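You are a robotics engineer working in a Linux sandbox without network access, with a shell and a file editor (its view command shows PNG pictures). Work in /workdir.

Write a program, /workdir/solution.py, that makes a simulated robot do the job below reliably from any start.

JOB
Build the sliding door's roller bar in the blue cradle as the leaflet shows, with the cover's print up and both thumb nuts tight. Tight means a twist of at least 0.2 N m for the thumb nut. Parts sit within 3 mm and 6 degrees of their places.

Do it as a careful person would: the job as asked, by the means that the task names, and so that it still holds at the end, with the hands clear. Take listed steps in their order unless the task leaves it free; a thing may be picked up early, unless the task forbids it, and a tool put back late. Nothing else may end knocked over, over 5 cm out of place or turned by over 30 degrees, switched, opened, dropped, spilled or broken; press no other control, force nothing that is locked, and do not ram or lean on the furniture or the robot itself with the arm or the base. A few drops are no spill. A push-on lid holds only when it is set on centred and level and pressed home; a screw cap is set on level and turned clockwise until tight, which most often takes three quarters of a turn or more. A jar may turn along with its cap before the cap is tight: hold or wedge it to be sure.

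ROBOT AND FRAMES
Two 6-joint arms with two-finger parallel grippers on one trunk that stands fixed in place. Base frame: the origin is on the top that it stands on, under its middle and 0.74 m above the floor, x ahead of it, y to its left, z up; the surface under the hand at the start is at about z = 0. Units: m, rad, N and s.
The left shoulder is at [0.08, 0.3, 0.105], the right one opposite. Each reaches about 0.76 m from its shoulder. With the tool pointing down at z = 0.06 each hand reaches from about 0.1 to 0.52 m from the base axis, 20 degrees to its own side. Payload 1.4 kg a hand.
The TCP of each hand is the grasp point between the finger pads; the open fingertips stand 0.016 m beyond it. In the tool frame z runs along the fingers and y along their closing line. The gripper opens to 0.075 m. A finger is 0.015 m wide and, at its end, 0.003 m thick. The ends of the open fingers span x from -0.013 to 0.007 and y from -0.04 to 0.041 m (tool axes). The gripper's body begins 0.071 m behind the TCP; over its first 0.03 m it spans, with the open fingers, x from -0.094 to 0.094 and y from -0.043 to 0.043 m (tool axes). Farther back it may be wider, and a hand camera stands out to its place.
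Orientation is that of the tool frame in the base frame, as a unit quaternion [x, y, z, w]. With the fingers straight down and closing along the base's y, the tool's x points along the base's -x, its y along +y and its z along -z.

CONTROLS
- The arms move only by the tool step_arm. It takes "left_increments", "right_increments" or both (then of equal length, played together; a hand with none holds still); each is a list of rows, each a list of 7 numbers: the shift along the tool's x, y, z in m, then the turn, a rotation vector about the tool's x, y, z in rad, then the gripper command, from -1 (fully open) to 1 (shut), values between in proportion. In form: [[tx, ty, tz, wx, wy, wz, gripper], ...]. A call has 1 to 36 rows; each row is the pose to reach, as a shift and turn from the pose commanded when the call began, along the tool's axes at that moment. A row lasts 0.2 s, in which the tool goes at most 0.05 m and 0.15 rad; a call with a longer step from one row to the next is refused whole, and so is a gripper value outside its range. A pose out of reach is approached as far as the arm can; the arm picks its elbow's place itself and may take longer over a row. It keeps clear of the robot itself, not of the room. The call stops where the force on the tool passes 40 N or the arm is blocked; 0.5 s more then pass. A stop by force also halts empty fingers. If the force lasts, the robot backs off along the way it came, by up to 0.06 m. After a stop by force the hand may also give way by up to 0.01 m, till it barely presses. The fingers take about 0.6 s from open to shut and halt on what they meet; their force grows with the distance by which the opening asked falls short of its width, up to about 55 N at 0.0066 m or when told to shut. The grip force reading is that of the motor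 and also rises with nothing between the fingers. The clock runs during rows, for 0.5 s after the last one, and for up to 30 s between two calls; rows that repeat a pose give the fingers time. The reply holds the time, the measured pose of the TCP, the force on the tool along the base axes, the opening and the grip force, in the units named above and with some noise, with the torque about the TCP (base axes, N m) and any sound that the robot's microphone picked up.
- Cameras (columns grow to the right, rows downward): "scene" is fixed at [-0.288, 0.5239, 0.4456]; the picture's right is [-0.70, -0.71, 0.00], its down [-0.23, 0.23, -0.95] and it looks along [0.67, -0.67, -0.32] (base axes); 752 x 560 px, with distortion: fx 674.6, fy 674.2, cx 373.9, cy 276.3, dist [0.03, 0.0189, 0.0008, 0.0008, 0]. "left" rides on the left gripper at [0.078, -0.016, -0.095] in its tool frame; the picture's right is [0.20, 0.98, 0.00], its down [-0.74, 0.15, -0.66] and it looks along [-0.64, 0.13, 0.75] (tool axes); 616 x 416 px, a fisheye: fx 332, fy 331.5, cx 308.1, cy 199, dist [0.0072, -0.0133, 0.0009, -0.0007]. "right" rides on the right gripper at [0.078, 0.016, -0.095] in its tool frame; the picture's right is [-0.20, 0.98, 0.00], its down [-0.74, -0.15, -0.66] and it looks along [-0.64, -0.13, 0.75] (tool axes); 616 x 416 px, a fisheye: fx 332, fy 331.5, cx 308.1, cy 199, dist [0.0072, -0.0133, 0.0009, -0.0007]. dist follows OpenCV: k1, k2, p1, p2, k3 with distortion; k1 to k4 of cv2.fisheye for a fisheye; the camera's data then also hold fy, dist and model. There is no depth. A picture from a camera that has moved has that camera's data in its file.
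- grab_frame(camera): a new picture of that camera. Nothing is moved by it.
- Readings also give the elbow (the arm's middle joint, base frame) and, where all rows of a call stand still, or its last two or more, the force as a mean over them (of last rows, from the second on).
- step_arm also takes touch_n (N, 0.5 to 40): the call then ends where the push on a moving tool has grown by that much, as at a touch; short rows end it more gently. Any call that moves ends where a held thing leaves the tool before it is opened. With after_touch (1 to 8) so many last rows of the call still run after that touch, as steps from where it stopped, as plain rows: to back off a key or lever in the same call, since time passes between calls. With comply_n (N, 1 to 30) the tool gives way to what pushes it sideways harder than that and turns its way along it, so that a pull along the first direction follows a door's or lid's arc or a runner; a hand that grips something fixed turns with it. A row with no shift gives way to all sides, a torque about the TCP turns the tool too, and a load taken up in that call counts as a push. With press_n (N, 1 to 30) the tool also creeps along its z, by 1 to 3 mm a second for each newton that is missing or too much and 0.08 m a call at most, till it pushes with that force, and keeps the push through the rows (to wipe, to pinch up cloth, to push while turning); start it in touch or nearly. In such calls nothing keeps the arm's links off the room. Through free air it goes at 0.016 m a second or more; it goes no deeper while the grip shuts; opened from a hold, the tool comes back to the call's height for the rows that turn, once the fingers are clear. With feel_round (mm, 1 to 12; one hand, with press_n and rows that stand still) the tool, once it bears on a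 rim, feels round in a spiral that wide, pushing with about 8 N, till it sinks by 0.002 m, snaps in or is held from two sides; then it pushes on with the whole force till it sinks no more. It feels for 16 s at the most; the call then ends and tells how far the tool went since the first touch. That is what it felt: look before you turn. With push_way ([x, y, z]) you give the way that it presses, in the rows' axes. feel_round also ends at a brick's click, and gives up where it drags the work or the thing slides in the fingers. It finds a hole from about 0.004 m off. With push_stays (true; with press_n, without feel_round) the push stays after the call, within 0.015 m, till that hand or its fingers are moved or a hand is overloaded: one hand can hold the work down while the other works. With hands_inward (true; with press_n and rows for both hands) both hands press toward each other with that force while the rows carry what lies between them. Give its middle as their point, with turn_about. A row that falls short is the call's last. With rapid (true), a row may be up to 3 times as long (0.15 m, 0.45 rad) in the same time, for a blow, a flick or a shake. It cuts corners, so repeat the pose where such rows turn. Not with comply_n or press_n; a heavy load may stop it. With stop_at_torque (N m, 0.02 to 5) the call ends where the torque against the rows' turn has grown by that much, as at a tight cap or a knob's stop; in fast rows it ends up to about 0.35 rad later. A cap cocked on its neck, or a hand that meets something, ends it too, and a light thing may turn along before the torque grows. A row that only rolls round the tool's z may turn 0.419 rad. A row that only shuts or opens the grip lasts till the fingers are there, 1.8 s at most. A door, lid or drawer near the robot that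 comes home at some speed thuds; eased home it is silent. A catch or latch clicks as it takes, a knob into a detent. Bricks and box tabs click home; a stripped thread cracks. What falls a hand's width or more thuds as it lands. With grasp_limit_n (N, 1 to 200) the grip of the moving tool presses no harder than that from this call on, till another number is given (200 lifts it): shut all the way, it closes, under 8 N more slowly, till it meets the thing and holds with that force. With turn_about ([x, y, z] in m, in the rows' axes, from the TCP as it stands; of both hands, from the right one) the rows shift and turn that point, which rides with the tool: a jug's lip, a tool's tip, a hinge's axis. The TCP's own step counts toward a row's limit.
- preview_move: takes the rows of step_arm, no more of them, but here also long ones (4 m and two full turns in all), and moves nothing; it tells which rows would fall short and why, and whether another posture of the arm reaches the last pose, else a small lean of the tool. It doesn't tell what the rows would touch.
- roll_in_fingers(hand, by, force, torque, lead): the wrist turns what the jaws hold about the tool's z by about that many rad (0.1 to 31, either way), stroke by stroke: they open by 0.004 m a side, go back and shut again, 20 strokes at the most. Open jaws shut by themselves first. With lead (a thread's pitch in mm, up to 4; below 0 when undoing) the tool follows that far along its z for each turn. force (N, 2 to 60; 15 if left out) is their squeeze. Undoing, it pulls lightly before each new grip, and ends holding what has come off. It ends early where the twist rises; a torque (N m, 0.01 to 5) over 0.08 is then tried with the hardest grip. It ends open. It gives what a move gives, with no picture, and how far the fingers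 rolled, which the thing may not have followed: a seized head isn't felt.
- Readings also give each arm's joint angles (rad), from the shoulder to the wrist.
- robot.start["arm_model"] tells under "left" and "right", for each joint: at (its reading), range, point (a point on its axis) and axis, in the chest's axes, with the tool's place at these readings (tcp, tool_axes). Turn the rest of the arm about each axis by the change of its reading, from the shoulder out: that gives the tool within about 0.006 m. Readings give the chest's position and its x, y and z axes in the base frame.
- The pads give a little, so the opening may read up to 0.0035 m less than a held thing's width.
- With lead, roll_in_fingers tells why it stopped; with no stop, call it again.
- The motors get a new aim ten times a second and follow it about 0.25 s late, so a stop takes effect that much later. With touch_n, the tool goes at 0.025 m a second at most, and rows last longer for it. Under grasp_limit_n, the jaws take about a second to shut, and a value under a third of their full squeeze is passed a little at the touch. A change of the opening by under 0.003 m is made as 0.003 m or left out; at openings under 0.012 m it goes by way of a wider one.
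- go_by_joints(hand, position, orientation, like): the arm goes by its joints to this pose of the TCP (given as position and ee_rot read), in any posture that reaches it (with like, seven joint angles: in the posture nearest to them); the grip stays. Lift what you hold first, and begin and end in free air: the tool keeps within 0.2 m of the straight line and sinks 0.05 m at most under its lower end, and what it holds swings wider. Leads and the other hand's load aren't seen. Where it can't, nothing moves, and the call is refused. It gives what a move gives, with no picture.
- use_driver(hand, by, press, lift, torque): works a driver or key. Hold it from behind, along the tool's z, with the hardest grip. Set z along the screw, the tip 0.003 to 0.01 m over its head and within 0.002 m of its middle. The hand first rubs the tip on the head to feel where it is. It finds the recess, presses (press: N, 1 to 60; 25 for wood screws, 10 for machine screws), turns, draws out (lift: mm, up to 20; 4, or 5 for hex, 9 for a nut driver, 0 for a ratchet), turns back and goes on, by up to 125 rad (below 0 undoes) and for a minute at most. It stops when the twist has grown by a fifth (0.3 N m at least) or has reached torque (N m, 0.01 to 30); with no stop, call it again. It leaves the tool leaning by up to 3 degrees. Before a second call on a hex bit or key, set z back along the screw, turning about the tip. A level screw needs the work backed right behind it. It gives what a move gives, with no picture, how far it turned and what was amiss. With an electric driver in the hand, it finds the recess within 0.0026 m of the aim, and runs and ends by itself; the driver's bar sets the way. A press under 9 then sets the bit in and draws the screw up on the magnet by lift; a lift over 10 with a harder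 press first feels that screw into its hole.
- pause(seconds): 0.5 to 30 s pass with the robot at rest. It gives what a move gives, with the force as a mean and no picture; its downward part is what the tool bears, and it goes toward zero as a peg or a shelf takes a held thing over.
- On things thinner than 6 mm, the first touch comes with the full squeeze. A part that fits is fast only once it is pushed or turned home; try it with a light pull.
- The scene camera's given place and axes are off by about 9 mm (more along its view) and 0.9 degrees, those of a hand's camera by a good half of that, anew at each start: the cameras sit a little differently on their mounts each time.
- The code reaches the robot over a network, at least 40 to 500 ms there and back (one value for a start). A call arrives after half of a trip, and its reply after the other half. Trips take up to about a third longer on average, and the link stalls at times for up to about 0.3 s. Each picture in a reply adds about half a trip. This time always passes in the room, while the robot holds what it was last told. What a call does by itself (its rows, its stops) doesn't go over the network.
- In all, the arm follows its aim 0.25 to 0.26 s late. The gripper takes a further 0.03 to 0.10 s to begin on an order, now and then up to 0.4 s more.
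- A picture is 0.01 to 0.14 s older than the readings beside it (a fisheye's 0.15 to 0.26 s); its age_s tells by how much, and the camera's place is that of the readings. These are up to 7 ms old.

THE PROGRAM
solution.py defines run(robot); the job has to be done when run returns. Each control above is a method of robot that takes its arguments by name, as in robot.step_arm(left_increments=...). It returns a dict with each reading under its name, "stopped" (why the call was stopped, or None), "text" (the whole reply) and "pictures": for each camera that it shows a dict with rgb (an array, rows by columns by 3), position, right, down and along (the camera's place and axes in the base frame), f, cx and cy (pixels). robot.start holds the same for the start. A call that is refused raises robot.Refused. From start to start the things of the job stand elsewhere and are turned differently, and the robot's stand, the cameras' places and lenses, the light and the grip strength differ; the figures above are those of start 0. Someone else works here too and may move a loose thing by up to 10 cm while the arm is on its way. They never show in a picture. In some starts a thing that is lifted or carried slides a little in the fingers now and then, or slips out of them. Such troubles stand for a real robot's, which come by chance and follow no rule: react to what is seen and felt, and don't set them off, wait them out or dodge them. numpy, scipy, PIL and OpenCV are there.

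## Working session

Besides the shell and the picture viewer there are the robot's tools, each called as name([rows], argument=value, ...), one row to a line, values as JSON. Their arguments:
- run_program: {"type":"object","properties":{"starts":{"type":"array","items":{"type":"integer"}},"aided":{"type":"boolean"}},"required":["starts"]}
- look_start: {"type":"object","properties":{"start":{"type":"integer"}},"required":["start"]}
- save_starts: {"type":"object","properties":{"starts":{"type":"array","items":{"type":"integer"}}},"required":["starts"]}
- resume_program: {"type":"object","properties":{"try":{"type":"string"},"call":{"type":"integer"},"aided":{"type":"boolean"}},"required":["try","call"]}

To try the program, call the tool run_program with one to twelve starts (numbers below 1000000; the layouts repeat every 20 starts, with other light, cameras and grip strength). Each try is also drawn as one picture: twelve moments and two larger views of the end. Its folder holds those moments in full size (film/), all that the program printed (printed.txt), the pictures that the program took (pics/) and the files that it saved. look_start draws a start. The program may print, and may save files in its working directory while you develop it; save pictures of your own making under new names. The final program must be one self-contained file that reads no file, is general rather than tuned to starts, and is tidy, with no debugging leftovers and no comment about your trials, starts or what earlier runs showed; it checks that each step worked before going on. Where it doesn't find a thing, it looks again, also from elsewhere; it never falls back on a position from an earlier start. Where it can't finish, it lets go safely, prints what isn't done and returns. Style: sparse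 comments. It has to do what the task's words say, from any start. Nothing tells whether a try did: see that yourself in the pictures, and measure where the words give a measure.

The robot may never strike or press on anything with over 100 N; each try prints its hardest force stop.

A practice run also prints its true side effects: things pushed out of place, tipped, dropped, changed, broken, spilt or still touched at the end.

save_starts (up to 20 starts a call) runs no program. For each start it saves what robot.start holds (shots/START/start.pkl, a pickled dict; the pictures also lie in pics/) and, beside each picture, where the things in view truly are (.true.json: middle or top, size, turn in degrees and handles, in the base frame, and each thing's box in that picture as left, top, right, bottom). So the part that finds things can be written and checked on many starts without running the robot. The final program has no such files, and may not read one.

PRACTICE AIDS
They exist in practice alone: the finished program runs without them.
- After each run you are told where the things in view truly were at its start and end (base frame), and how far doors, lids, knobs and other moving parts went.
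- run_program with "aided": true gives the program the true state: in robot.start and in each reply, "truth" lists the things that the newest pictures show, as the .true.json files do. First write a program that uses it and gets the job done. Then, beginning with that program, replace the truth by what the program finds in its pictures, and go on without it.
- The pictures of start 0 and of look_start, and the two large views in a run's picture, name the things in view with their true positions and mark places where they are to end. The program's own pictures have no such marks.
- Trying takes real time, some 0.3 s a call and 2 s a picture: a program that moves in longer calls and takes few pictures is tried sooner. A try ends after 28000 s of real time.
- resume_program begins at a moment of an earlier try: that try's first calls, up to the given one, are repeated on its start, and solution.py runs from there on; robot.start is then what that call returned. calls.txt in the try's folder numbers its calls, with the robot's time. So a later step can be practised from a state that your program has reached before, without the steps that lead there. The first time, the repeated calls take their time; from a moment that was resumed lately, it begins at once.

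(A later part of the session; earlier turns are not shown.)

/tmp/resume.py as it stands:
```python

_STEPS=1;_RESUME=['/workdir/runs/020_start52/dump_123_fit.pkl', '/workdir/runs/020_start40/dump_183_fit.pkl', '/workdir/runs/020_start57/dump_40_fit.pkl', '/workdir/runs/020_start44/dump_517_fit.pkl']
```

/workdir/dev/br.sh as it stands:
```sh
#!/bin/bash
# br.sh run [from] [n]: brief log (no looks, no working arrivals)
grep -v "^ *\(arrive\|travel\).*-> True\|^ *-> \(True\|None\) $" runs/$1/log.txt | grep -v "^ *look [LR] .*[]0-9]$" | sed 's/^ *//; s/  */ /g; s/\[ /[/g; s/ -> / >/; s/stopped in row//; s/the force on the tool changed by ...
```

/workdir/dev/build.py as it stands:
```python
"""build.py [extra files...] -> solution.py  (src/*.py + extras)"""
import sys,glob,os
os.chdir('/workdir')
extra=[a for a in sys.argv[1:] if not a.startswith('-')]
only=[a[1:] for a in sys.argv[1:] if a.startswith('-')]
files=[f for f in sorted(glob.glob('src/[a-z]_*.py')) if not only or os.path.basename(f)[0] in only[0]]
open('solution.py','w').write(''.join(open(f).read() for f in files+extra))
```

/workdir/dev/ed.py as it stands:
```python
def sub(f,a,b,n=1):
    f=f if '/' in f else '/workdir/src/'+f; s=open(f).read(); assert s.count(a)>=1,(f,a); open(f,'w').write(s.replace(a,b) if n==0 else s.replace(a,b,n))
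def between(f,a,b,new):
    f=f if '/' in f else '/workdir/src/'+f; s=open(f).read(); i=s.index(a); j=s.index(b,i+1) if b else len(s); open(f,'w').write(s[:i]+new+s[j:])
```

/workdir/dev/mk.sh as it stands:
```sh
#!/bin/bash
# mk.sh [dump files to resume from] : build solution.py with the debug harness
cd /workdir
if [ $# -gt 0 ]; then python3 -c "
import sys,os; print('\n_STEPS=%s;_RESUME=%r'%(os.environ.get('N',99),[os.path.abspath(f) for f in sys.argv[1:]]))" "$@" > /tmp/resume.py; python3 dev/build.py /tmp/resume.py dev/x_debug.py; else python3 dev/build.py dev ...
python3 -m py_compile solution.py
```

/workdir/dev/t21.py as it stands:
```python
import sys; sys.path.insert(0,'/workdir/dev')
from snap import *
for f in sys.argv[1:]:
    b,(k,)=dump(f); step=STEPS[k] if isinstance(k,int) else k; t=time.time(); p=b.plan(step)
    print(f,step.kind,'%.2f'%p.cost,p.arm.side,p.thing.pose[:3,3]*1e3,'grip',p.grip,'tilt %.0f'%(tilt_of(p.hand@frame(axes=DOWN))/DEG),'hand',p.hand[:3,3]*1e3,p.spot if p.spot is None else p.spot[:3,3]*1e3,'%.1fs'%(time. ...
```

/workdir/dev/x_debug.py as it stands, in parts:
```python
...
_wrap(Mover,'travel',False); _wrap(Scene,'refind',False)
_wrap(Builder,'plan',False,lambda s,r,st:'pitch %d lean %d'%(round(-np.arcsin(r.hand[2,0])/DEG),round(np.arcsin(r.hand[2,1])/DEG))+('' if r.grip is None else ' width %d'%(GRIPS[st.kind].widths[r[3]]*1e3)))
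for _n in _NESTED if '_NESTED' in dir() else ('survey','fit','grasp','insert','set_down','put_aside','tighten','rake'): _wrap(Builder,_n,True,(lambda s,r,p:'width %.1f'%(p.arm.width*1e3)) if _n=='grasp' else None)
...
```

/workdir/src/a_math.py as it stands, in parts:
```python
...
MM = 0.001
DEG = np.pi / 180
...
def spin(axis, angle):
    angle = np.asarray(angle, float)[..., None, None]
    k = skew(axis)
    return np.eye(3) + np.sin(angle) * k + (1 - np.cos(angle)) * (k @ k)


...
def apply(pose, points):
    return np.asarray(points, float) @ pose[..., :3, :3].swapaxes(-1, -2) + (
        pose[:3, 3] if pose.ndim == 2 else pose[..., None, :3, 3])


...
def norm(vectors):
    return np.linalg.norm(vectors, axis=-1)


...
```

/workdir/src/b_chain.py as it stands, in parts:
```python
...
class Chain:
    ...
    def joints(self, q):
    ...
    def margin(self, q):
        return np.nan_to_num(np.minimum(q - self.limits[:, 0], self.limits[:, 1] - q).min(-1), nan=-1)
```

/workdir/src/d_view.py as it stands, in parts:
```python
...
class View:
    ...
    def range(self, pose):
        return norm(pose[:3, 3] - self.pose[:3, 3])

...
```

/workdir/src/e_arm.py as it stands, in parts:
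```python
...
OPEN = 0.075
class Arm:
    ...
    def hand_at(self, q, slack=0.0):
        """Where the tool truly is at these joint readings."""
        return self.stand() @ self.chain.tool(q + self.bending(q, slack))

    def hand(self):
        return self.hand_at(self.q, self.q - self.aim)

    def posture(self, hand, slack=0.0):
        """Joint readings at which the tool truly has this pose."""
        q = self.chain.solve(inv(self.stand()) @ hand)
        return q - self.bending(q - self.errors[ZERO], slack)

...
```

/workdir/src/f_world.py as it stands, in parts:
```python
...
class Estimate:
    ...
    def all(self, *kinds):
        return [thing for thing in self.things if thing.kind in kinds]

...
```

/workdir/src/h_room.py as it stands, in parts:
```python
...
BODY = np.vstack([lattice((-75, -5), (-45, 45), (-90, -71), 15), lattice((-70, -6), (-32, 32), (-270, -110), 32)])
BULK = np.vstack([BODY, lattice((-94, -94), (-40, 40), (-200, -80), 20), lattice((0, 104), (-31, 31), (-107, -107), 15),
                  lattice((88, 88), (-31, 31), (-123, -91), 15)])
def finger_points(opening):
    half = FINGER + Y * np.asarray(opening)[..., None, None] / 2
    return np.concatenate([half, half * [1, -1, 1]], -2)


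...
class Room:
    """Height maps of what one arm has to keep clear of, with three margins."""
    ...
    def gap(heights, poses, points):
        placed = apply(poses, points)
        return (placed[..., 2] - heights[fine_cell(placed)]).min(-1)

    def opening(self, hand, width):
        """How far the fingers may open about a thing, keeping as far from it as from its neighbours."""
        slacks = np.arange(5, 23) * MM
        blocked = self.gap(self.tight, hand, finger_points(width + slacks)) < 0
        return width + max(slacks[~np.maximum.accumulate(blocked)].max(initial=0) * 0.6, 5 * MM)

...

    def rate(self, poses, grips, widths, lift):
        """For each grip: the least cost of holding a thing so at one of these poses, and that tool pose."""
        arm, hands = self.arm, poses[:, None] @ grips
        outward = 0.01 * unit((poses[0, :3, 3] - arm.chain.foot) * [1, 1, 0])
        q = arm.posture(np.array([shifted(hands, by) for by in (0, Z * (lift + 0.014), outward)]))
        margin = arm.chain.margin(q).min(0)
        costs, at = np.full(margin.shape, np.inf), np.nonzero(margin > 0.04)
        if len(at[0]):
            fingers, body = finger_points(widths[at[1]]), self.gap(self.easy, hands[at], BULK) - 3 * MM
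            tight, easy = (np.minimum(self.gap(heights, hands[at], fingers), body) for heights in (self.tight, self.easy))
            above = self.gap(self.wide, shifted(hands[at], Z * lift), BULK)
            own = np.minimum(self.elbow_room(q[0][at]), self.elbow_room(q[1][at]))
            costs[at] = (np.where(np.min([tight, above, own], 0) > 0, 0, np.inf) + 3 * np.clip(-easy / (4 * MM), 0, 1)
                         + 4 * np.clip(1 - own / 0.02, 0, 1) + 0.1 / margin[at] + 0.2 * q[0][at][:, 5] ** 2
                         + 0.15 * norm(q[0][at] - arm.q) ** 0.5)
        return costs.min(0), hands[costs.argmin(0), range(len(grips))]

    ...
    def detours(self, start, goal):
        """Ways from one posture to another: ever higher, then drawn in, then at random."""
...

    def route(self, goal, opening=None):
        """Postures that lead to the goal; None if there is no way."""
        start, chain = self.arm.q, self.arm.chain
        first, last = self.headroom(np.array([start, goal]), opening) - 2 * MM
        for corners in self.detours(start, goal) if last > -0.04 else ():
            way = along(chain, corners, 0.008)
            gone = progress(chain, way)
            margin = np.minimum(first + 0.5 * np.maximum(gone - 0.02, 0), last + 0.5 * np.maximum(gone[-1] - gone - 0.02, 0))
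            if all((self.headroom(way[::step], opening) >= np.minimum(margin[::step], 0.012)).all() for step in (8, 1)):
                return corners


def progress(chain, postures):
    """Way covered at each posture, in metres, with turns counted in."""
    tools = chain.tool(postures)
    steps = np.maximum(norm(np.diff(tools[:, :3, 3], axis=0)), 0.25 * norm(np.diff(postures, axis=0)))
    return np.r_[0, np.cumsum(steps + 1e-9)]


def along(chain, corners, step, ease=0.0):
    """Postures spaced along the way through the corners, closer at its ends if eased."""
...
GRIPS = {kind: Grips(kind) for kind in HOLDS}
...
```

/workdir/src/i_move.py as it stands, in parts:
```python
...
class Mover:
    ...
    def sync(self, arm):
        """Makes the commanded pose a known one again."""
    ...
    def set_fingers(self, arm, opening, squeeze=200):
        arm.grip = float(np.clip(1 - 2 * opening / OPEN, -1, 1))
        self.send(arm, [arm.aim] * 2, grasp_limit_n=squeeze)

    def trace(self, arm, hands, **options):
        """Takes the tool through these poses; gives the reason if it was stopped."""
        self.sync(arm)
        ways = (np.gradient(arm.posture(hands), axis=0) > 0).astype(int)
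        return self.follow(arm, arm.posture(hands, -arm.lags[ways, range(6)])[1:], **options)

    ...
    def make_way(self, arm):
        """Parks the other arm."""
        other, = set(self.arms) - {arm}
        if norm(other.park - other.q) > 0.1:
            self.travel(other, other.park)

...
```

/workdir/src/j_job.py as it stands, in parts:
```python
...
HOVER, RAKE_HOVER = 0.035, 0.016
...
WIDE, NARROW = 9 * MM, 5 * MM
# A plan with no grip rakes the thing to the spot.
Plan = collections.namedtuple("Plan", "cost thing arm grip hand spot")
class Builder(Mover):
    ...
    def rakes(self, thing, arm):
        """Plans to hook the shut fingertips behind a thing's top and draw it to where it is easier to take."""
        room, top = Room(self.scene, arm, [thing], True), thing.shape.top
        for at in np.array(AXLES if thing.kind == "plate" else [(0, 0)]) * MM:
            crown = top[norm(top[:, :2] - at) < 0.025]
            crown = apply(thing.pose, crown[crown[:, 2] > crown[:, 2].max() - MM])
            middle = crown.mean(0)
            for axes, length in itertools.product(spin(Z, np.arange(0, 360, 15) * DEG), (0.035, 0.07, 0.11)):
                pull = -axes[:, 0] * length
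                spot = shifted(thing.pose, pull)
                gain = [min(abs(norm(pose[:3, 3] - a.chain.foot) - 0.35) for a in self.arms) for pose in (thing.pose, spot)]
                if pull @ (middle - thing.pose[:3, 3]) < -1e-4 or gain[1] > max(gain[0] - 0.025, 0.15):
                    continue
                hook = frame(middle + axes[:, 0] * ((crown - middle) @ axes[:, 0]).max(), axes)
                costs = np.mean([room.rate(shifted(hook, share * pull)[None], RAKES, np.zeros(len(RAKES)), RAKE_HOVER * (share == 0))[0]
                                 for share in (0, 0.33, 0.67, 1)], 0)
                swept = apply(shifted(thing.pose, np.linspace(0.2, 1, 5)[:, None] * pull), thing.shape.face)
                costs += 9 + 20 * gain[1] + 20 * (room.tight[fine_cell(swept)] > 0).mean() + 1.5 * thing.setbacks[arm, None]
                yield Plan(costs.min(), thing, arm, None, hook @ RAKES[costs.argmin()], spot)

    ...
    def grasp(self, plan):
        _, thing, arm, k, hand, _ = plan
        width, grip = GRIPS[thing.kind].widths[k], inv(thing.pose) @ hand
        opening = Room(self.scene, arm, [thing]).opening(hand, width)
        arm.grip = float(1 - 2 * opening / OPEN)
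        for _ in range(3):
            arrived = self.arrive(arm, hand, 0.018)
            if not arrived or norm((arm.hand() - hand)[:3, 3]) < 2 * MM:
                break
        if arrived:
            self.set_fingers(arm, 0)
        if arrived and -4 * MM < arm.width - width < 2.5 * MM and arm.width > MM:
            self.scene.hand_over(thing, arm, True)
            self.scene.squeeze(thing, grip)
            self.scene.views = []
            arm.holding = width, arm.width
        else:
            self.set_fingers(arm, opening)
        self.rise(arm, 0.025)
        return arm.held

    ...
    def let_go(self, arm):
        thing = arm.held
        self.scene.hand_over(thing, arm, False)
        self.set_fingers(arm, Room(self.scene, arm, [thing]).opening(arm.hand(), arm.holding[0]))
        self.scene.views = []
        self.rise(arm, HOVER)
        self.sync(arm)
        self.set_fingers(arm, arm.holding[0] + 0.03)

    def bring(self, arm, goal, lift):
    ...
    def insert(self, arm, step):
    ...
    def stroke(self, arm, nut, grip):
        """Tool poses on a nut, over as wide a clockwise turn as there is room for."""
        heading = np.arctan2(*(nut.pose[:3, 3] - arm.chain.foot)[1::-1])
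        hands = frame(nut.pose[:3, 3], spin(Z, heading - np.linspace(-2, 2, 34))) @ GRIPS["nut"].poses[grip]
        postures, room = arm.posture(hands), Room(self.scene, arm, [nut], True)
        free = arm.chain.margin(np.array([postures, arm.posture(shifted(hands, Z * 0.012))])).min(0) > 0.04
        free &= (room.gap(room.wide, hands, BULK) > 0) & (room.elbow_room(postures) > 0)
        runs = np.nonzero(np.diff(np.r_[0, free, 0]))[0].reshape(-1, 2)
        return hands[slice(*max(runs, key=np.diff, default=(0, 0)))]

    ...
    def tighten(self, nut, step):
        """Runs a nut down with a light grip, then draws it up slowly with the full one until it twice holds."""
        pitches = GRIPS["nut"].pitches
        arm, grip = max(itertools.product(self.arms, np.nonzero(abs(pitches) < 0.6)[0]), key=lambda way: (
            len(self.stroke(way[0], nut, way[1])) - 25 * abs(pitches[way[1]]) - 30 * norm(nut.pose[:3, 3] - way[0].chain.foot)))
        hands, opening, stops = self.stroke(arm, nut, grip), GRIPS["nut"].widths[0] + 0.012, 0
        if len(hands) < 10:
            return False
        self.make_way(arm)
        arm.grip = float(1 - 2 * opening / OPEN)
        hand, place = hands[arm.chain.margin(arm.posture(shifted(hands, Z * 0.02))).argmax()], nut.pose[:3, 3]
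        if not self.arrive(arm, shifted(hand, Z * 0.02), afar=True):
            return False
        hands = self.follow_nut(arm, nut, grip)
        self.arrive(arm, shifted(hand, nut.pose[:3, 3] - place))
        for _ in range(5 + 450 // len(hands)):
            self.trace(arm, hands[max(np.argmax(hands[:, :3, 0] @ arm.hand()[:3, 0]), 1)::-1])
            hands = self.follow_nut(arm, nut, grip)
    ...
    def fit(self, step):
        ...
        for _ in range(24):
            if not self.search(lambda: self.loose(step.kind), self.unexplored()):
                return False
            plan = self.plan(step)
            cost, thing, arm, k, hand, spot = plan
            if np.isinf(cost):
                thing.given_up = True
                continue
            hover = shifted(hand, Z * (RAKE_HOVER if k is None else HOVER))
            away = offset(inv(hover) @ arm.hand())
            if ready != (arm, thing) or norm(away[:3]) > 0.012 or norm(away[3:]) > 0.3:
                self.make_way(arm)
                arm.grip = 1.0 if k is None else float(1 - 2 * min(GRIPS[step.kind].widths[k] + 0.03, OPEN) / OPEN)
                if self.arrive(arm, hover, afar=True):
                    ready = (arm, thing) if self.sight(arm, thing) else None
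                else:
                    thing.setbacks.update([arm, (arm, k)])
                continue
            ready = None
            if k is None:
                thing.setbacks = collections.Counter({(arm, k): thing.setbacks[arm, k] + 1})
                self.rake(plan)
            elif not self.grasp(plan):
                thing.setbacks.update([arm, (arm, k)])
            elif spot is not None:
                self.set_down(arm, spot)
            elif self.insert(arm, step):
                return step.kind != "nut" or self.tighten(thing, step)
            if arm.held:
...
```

```bash
cd /workdir && cat > /tmp/e.py <<'EOF'
import sys; sys.path.insert(0,'/workdir/dev')
from ed import *
between('h_room.py','    def opening(self, hand, width):','    def rate(self','''    def slack(self, hand, width):
        """How much wider than a thing the fingers may open at this pose, up to 35 mm."""
        slacks = np.arange(5, 36) * MM
        own = self.elbow_room(self.arm.posture(hand)[None], width + slacks)
        blocked = np.minimum(self.gap(self.tight, hand, finger_points(width + slacks)), own) < 0
        return slacks[~np.maximum.accumulate(blocked)].max(initial=5 * MM)

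    def opening(self, hand, width):
        """The opening that keeps about as far from a thing as from its neighbours."""
        return width + np.clip(0.6 * self.slack(hand, width), 5 * MM, 13 * MM)

    def elbow_room(self, q, opening):
        """How much nearer the hand may come to its own upper arm."""
        _, links, tools = self.arm.chain.joints(q)
        upper, least = links[:, 2:3] - links[:, 1:2], np.inf
        for points, radius in ((BODY[::2], 0.068), (apply(self.arm.camera, [-0.016 * Z]), 0.06),
                               (finger_points(opening)[..., ::7, :], 0.05)):
            points = apply(tools, points) - links[:, 1:2]
            share = np.clip((points * upper).sum(-1) / (upper * upper).sum(-1), 0, 1)
            least = np.minimum(least, norm(points - share[..., None] * upper).min(-1) - radius)
        return least

    def headroom(self, q, opening):
        """Least height of the hand and its load over the surroundings, with the wide and the tight margin."""
        arm = self.arm
        points = [BULK, finger_points(opening)[::2]]
        if arm.held:
            outline = np.vstack([arm.held.shape.points, arm.held.shape.face * [1, 1, 0]])
            drooping = outline - 0.08 * norm(outline)[:, None] * Z
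            points.append(apply(arm.held.pose, drooping))
        hands, own = arm.hand_at(q), 0.015 + 3 * self.elbow_room(q, opening)
        return np.minimum([self.gap(heights, hands, np.vstack(points)) for heights in (self.wide, self.tight)], own)

''')
sub('h_room.py','own = np.minimum(self.elbow_room(q[0][at]), self.elbow_room(q[1][at]))','own = np.minimum(*[self.elbow_room(postures[at], widths[at[1]]) for postures in q[:2]])')
between('h_room.py','    def route(self','def progress','''    def route(self, goal, opening):
        """Postures that lead to the goal; None if there is no way."""
        start, chain = self.arm.q, self.arm.chain
        (first, last), tight = self.headroom(np.array([start, goal]), opening) - 2 * MM
        for corners in self.detours(start, goal) if tight[1] > -0.015 else ():
            way = along(chain, corners, 0.008)
            gone = progress(chain, way)
            wide = np.minimum(first + 0.5 * np.maximum(gone - 0.02, 0), last + 0.5 * np.maximum(gone[-1] - gone - 0.02, 0))
            least = np.array([np.minimum(wide, 0.012), np.full(len(way), min(*tight, 0))])
            if all((self.headroom(way[::step], opening) >= least[:, ::step]).all() for step in (8, 1)):
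                return corners


''')
sub('i_move.py','''    def trace(self, arm, hands''','''    def preset(self, arm, opening):
        """Narrows the fingers at once, or has them widen during the next move."""
        if opening < arm.width - 3 * MM:
            self.sync(arm)
            self.set_fingers(arm, opening)
        arm.grip = float(max(1 - 2 * opening / OPEN, -1))

    def trace(self, arm, hands''')
sub('j_job.py','''        arm.grip = float(1 - 2 * opening / OPEN)
        for _ in range(3):''','''        self.preset(arm, opening)
        for _ in range(3):''')
sub('j_job.py','''        self.make_way(arm)
        arm.grip = float(1 - 2 * opening / OPEN)''','''        self.make_way(arm)
        self.preset(arm, opening)''')
sub('j_job.py','''        self.sync(arm)
        self.set_fingers(arm, arm.holding[0] + 0.03)
''','''        self.sync(arm)
        self.set_fingers(arm, arm.holding[0] + max(Room(self.scene, arm).slack(arm.hand(), arm.holding[0]) - 5 * MM, 5 * MM))
''')
sub('j_job.py','(room.elbow_room(postures) > 0)','(room.elbow_room(postures, 0.04) > 0)')
sub('j_job.py','''                arm.grip = 1.0 if k is None else float(1 - 2 * min(GRIPS[step.kind].widths[k] + 0.03, OPEN) / OPEN)
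''','''                width = GRIPS[step.kind].widths[max(k, 0)]
                self.preset(arm, 0 if k < 0 else width + max(Room(self.scene, arm).slack(hover, width) - 5 * MM, 5 * MM))
''')
sub('j_job.py','RAKE_HOVER if k is None else HOVER','RAKE_HOVER if k < 0 else HOVER')
sub('j_job.py','''            if k is None:
                thing.setbacks = collections.Counter({(arm, k): thing.setbacks[arm, k] + 1})''','''            if k < 0:
                thing.setbacks = collections.Counter({(arm, k): thing.setbacks[arm, k] + 1})''')
sub('j_job.py','''            for axes, length in itertools.product(spin(Z, np.arange(0, 360, 15) * DEG), (0.035, 0.07, 0.11)):
                pull = -axes[:, 0] * length''','''            for heading, length in itertools.product(range(0, 360, 15), (0.035, 0.07, 0.11)):
                axes, way = spin(Z, heading * DEG), -1 - heading // 30
                pull = -axes[:, 0] * length''')
sub('j_job.py','''+ 1.5 * thing.setbacks[arm, None]
                yield Plan(costs.min(), thing, arm, None,''','''+ 3 * thing.setbacks[arm, way]
                yield Plan(costs.min(), thing, arm, way,''')
sub('j_job.py','# A plan with no grip rakes the thing to the spot.','# A plan with a grip number below zero rakes the thing to the spot.')
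sub('/workdir/dev/x_debug.py',"'' if r.grip is None else","'' if r.grip<0 else")
EOF
python3 /tmp/e.py && OMP_NUM_THREADS=1 python3 dev/t21.py runs/020_start52/dump_123_fit.pkl runs/020_start52/dump_151_plan.pkl runs/020_start40/dump_183_fit.pkl runs/023_start52/dump_28_plan.pkl runs/020_start52/dump_50_fit.pkl
```

```text
Traceback (most recent call last):
  File "/workdir/dev/t21.py", line 4, in <module>
    b,(k,)=dump(f); step=STEPS[k] if isinstance(k,int) else k; t=time.time(); p=b.plan(step)
                                                                                ~~~~~~^^^^^^
  File "/workdir/src/j_job.py", line 105, in plan
    costs, thing, arm, hands = min(takes, key=lambda take: take[0].min())
                               ~~~^^^^^^^^^^^^^^^^^^^^^^^^^^^^^^^^^^^^^^^
ValueError: min() iterable argument is empty
```

```bash
cd /workdir && OMP_NUM_THREADS=1 python3 dev/t21.py  runs/020_start40/dump_183_fit.pkl runs/023_start52/dump_28_plan.pkl runs/023_start52/dump_31_plan.pkl runs/020_start52/dump_50_fit.pkl
```

```text
runs/020_start40/dump_183_fit.pkl wheel 7.74 right [ 134.61 -348.4    -0.02] grip 1 tilt 37 hand [ 137.82 -353.93   17.63] [ 225. -500.    0.] 1.5s
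runs/023_start52/dump_28_plan.pkl bush 17.39 left [120.12 314.99  -0.  ] grip -8 tilt 46 hand [114.94 311.32  23.7 ] [180.74 349.99  -0.  ] 0.8s
runs/023_start52/dump_31_plan.pkl bush 17.30 left [120.12 314.99  -0.  ] grip -8 tilt 46 hand [114.94 311.32  23.7 ] [180.74 349.99  -0.  ] 0.8s
runs/020_start52/dump_50_fit.pkl plate 17.87 right [226.03 104.15   7.09] grip 29 tilt 32 hand [227.96  99.43  29.97] None 0.2s
```

```bash
cd /workdir && N=1 dev/mk.sh runs/020_start52/dump_123_fit.pkl runs/020_start40/dump_183_fit.pkl
```

```text
(no output)
```

resume_program(try="020_start52", call=123, aided=true)

```text
start 52: the program ran to its end; ended at 435 s after 59 calls; force stops 0; side effects: none; picture: runs/025_start52/film.png
truly, at the start (base frame, m): axle plate middle [0.233, 0.106, 0.024], turned 31.0 degrees; flanged bush middle [0.271, 0.377, 0.008], turned -49.0 degrees; grooved wheel middle [0.251, -0.142, 0.006], turned 129.0 degrees; flanged bush middle [0.183, 0.537, 0.008], turned 93.0 degrees; grooved wheel middle [0.352, -0.077, 0.006], turned -168.0 degrees; flanged bush middle [0.271, 0.534, 0.008], turned 170.0 degrees; grooved wheel middle [0.388, 0.007, 0.006], turned -152.0 degrees; flanged bush middle [0.129, 0.32, 0.008], turned -174.0 degrees; grooved wheel middle [0.177, -0.042, 0.006], turned -180.0 degrees; spacer sleeve middle [0.364, 0.515, 0.008], turned -1.0 degrees; end buffer middle [0.395, 0.455, 0.008], turned -166.0 degrees; spacer sleeve middle [0.192, 0.235, 0.008], turned -167.0 degrees; end buffer middle [0.239, 0.294, 0.008], turned 70.0 degrees; track guide middle [0.392, -0.236, 0.008], turned -167.0 degrees; cover plate middle [0.46, -0.05, 0.016], turned -90.0 degrees; thumb nut middle [0.19,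 -0.148, 0.007], turned 82.0 degrees
truly, at the end (base frame, m): axle plate middle [0.329, 0.149, 0.042], turned -90.0 degrees; flanged bush middle [0.32, 0.254, 0.036], turned -34.0 degrees; grooved wheel middle [0.251, -0.142, 0.006], turned 129.0 degrees; flanged bush middle [0.319, 0.105, 0.036], turned -10.0 degrees; grooved wheel middle [0.352, -0.077, 0.006], turned -168.0 degrees; flanged bush middle [0.32, 0.195, 0.036], turned 95.0 degrees; grooved wheel middle [0.388, 0.007, 0.006], turned -152.0 degrees; flanged bush middle [0.319, 0.044, 0.036], turned 88.0 degrees; grooved wheel middle [0.177, -0.042, 0.006], turned -180.0 degrees; spacer sleeve middle [0.364, 0.515, 0.008], turned -1.0 degrees; end buffer middle [0.395, 0.455, 0.008], turned -166.0 degrees; spacer sleeve middle [0.192, 0.235, 0.008], turned -167.0 degrees; end buffer middle [0.239, 0.294, 0.008], turned 70.0 degrees; track guide middle [0.392, -0.236, 0.008], turned -167.0 degrees; cover plate middle [0.46, -0.05, 0.016], turned -90.0 degrees; thumb nut middle [0.19, -0.148, 0.007], turned 82.0 degrees
calls 59 pics 20 sim 435 cpu 9
```

resume_program(try="020_start40", call=183, aided=true)

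```text
start 40: the program ran to its end; ended at 554 s after 25 calls; force stops 0; side effects: none; picture: runs/026_start40/film.png
truly, at the start (base frame, m): axle plate middle [0.462, 0.161, 0.025], turned 23.0 degrees; flanged bush middle [0.508, -0.205, 0.008], turned 106.0 degrees; grooved wheel middle [0.365, -0.543, 0.006], turned -167.0 degrees; flanged bush middle [0.191, -0.089, 0.008], turned -120.0 degrees; grooved wheel middle [0.301, -0.465, 0.006], turned 160.0 degrees; flanged bush middle [0.491, -0.152, 0.008], turned -21.0 degrees; grooved wheel middle [0.244, -0.164, 0.006], turned -9.0 degrees; flanged bush middle [0.158, -0.021, 0.008], turned -129.0 degrees; grooved wheel middle [0.14, -0.348, 0.006], turned 32.0 degrees; spacer sleeve middle [0.285, 0.104, 0.008], turned 63.0 degrees; end buffer middle [0.217, 0.191, 0.008], turned 30.0 degrees; spacer sleeve middle [0.266, 0.022, 0.008], turned 147.0 degrees; end buffer middle [0.398, 0.21, 0.008], turned -3.0 degrees; track guide middle [0.243, -0.622, 0.008], turned 15.0 degrees; cover plate middle [0.476, -0.42, 0.016], turned -81.0 degrees; thumb nut middle [0.435, -0.199, 0.007], turned 170.0 degrees
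truly, at the end (base frame, m): axle plate middle [0.33, -0.2, 0.042], turned -90.0 degrees; flanged bush middle [0.32, -0.245, 0.036], turned 107.0 degrees; grooved wheel middle [0.319, -0.244, 0.036], turned -105.0 degrees; flanged bush middle [0.32, -0.095, 0.036], turned -135.0 degrees; grooved wheel middle [0.32, -0.155, 0.036], turned -139.0 degrees; flanged bush middle [0.32, -0.305, 0.036], turned -35.0 degrees; grooved wheel middle [0.321, -0.095, 0.036], turned -7.0 degrees; flanged bush middle [0.32, -0.155, 0.036], turned -158.0 degrees; grooved wheel middle [0.319, -0.305, 0.036], turned 33.0 degrees; spacer sleeve middle [0.285, 0.104, 0.008], turned 63.0 degrees; end buffer middle [0.217, 0.191, 0.008], turned 30.0 degrees; spacer sleeve middle [0.266, 0.022, 0.008], turned 147.0 degrees; end buffer middle [0.398, 0.21, 0.008], turned -3.0 degrees; track guide middle [0.243, -0.622, 0.008], turned 15.0 degrees; cover plate middle [0.476, -0.42, 0.016], turned -81.0 degrees; thumb nut middle [0.435, -0.199, 0.007], turned 170.0 degrees
calls 25 pics 8 sim 553 cpu 4
```

```bash
cd /workdir && dev/br.sh 025_start52 +1 60 190; dev/mk.sh
```

```text
resumed /workdir/runs/020_start52/dump_123_fit.pkl
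[0 #0] fit bush@[105 -10]
plan bush@[105 -10] >(17.4 bush[120 315 0] L -8 T[115 311 24] T[181 350 0]) pitch 0 lean -46
#31  {} F [-0.4, 0.6, -0.2] T -0.01 w 0.0 | left hand out of reach, approached as far as the arm can: row 24 (row 24: the arm would meet the robot's body; short by 0.004 m and 0.07 rad)
arrive L T[115 311 40] afar=True >False miss [1.7 1.9 14.4 -0.7 -2.5 -4.3]
plan bush@[105 -10] >(17.3 bush[120 315 0] L -7 T[114 313 24] T[188 333 0]) pitch 0 lean -46
plan bush@[105 -10] >(17.4 bush[119 317 0] L -7 T[113 315 24] T[186 336 0]) pitch 0 lean -46
[368 #34] rake (17.4 bush[119 317 0] L -7 T[113 315 24] T[186 336 0])
plan bush@[105 -10] >(2.24 bush[177 336 0] L 5 T[177 337 20] None) pitch 0 lean 0 width 14
plan bush@[105 -10] >(1.84 bush[176 335 0] L 5 T[177 335 20] None) pitch 0 lean 0 width 14
[391 #41] grasp (1.84 bush[176 335 0] L 5 T[177 335 20] None)
-> bush(held) width 12.4
[400 #45] insert L bush@[105 -10]
hover [0.1 0.6 28.5 1.3 -0.8 0. ]
down [1. 0.1 -0.4 0.6 -0.3 0. ]
looked [0.7 0.3 -0.4 0.7 -0.3 0. ]
released [0.2 -0.3 0.4 0.1 -0.4 0. ] 0.966
```

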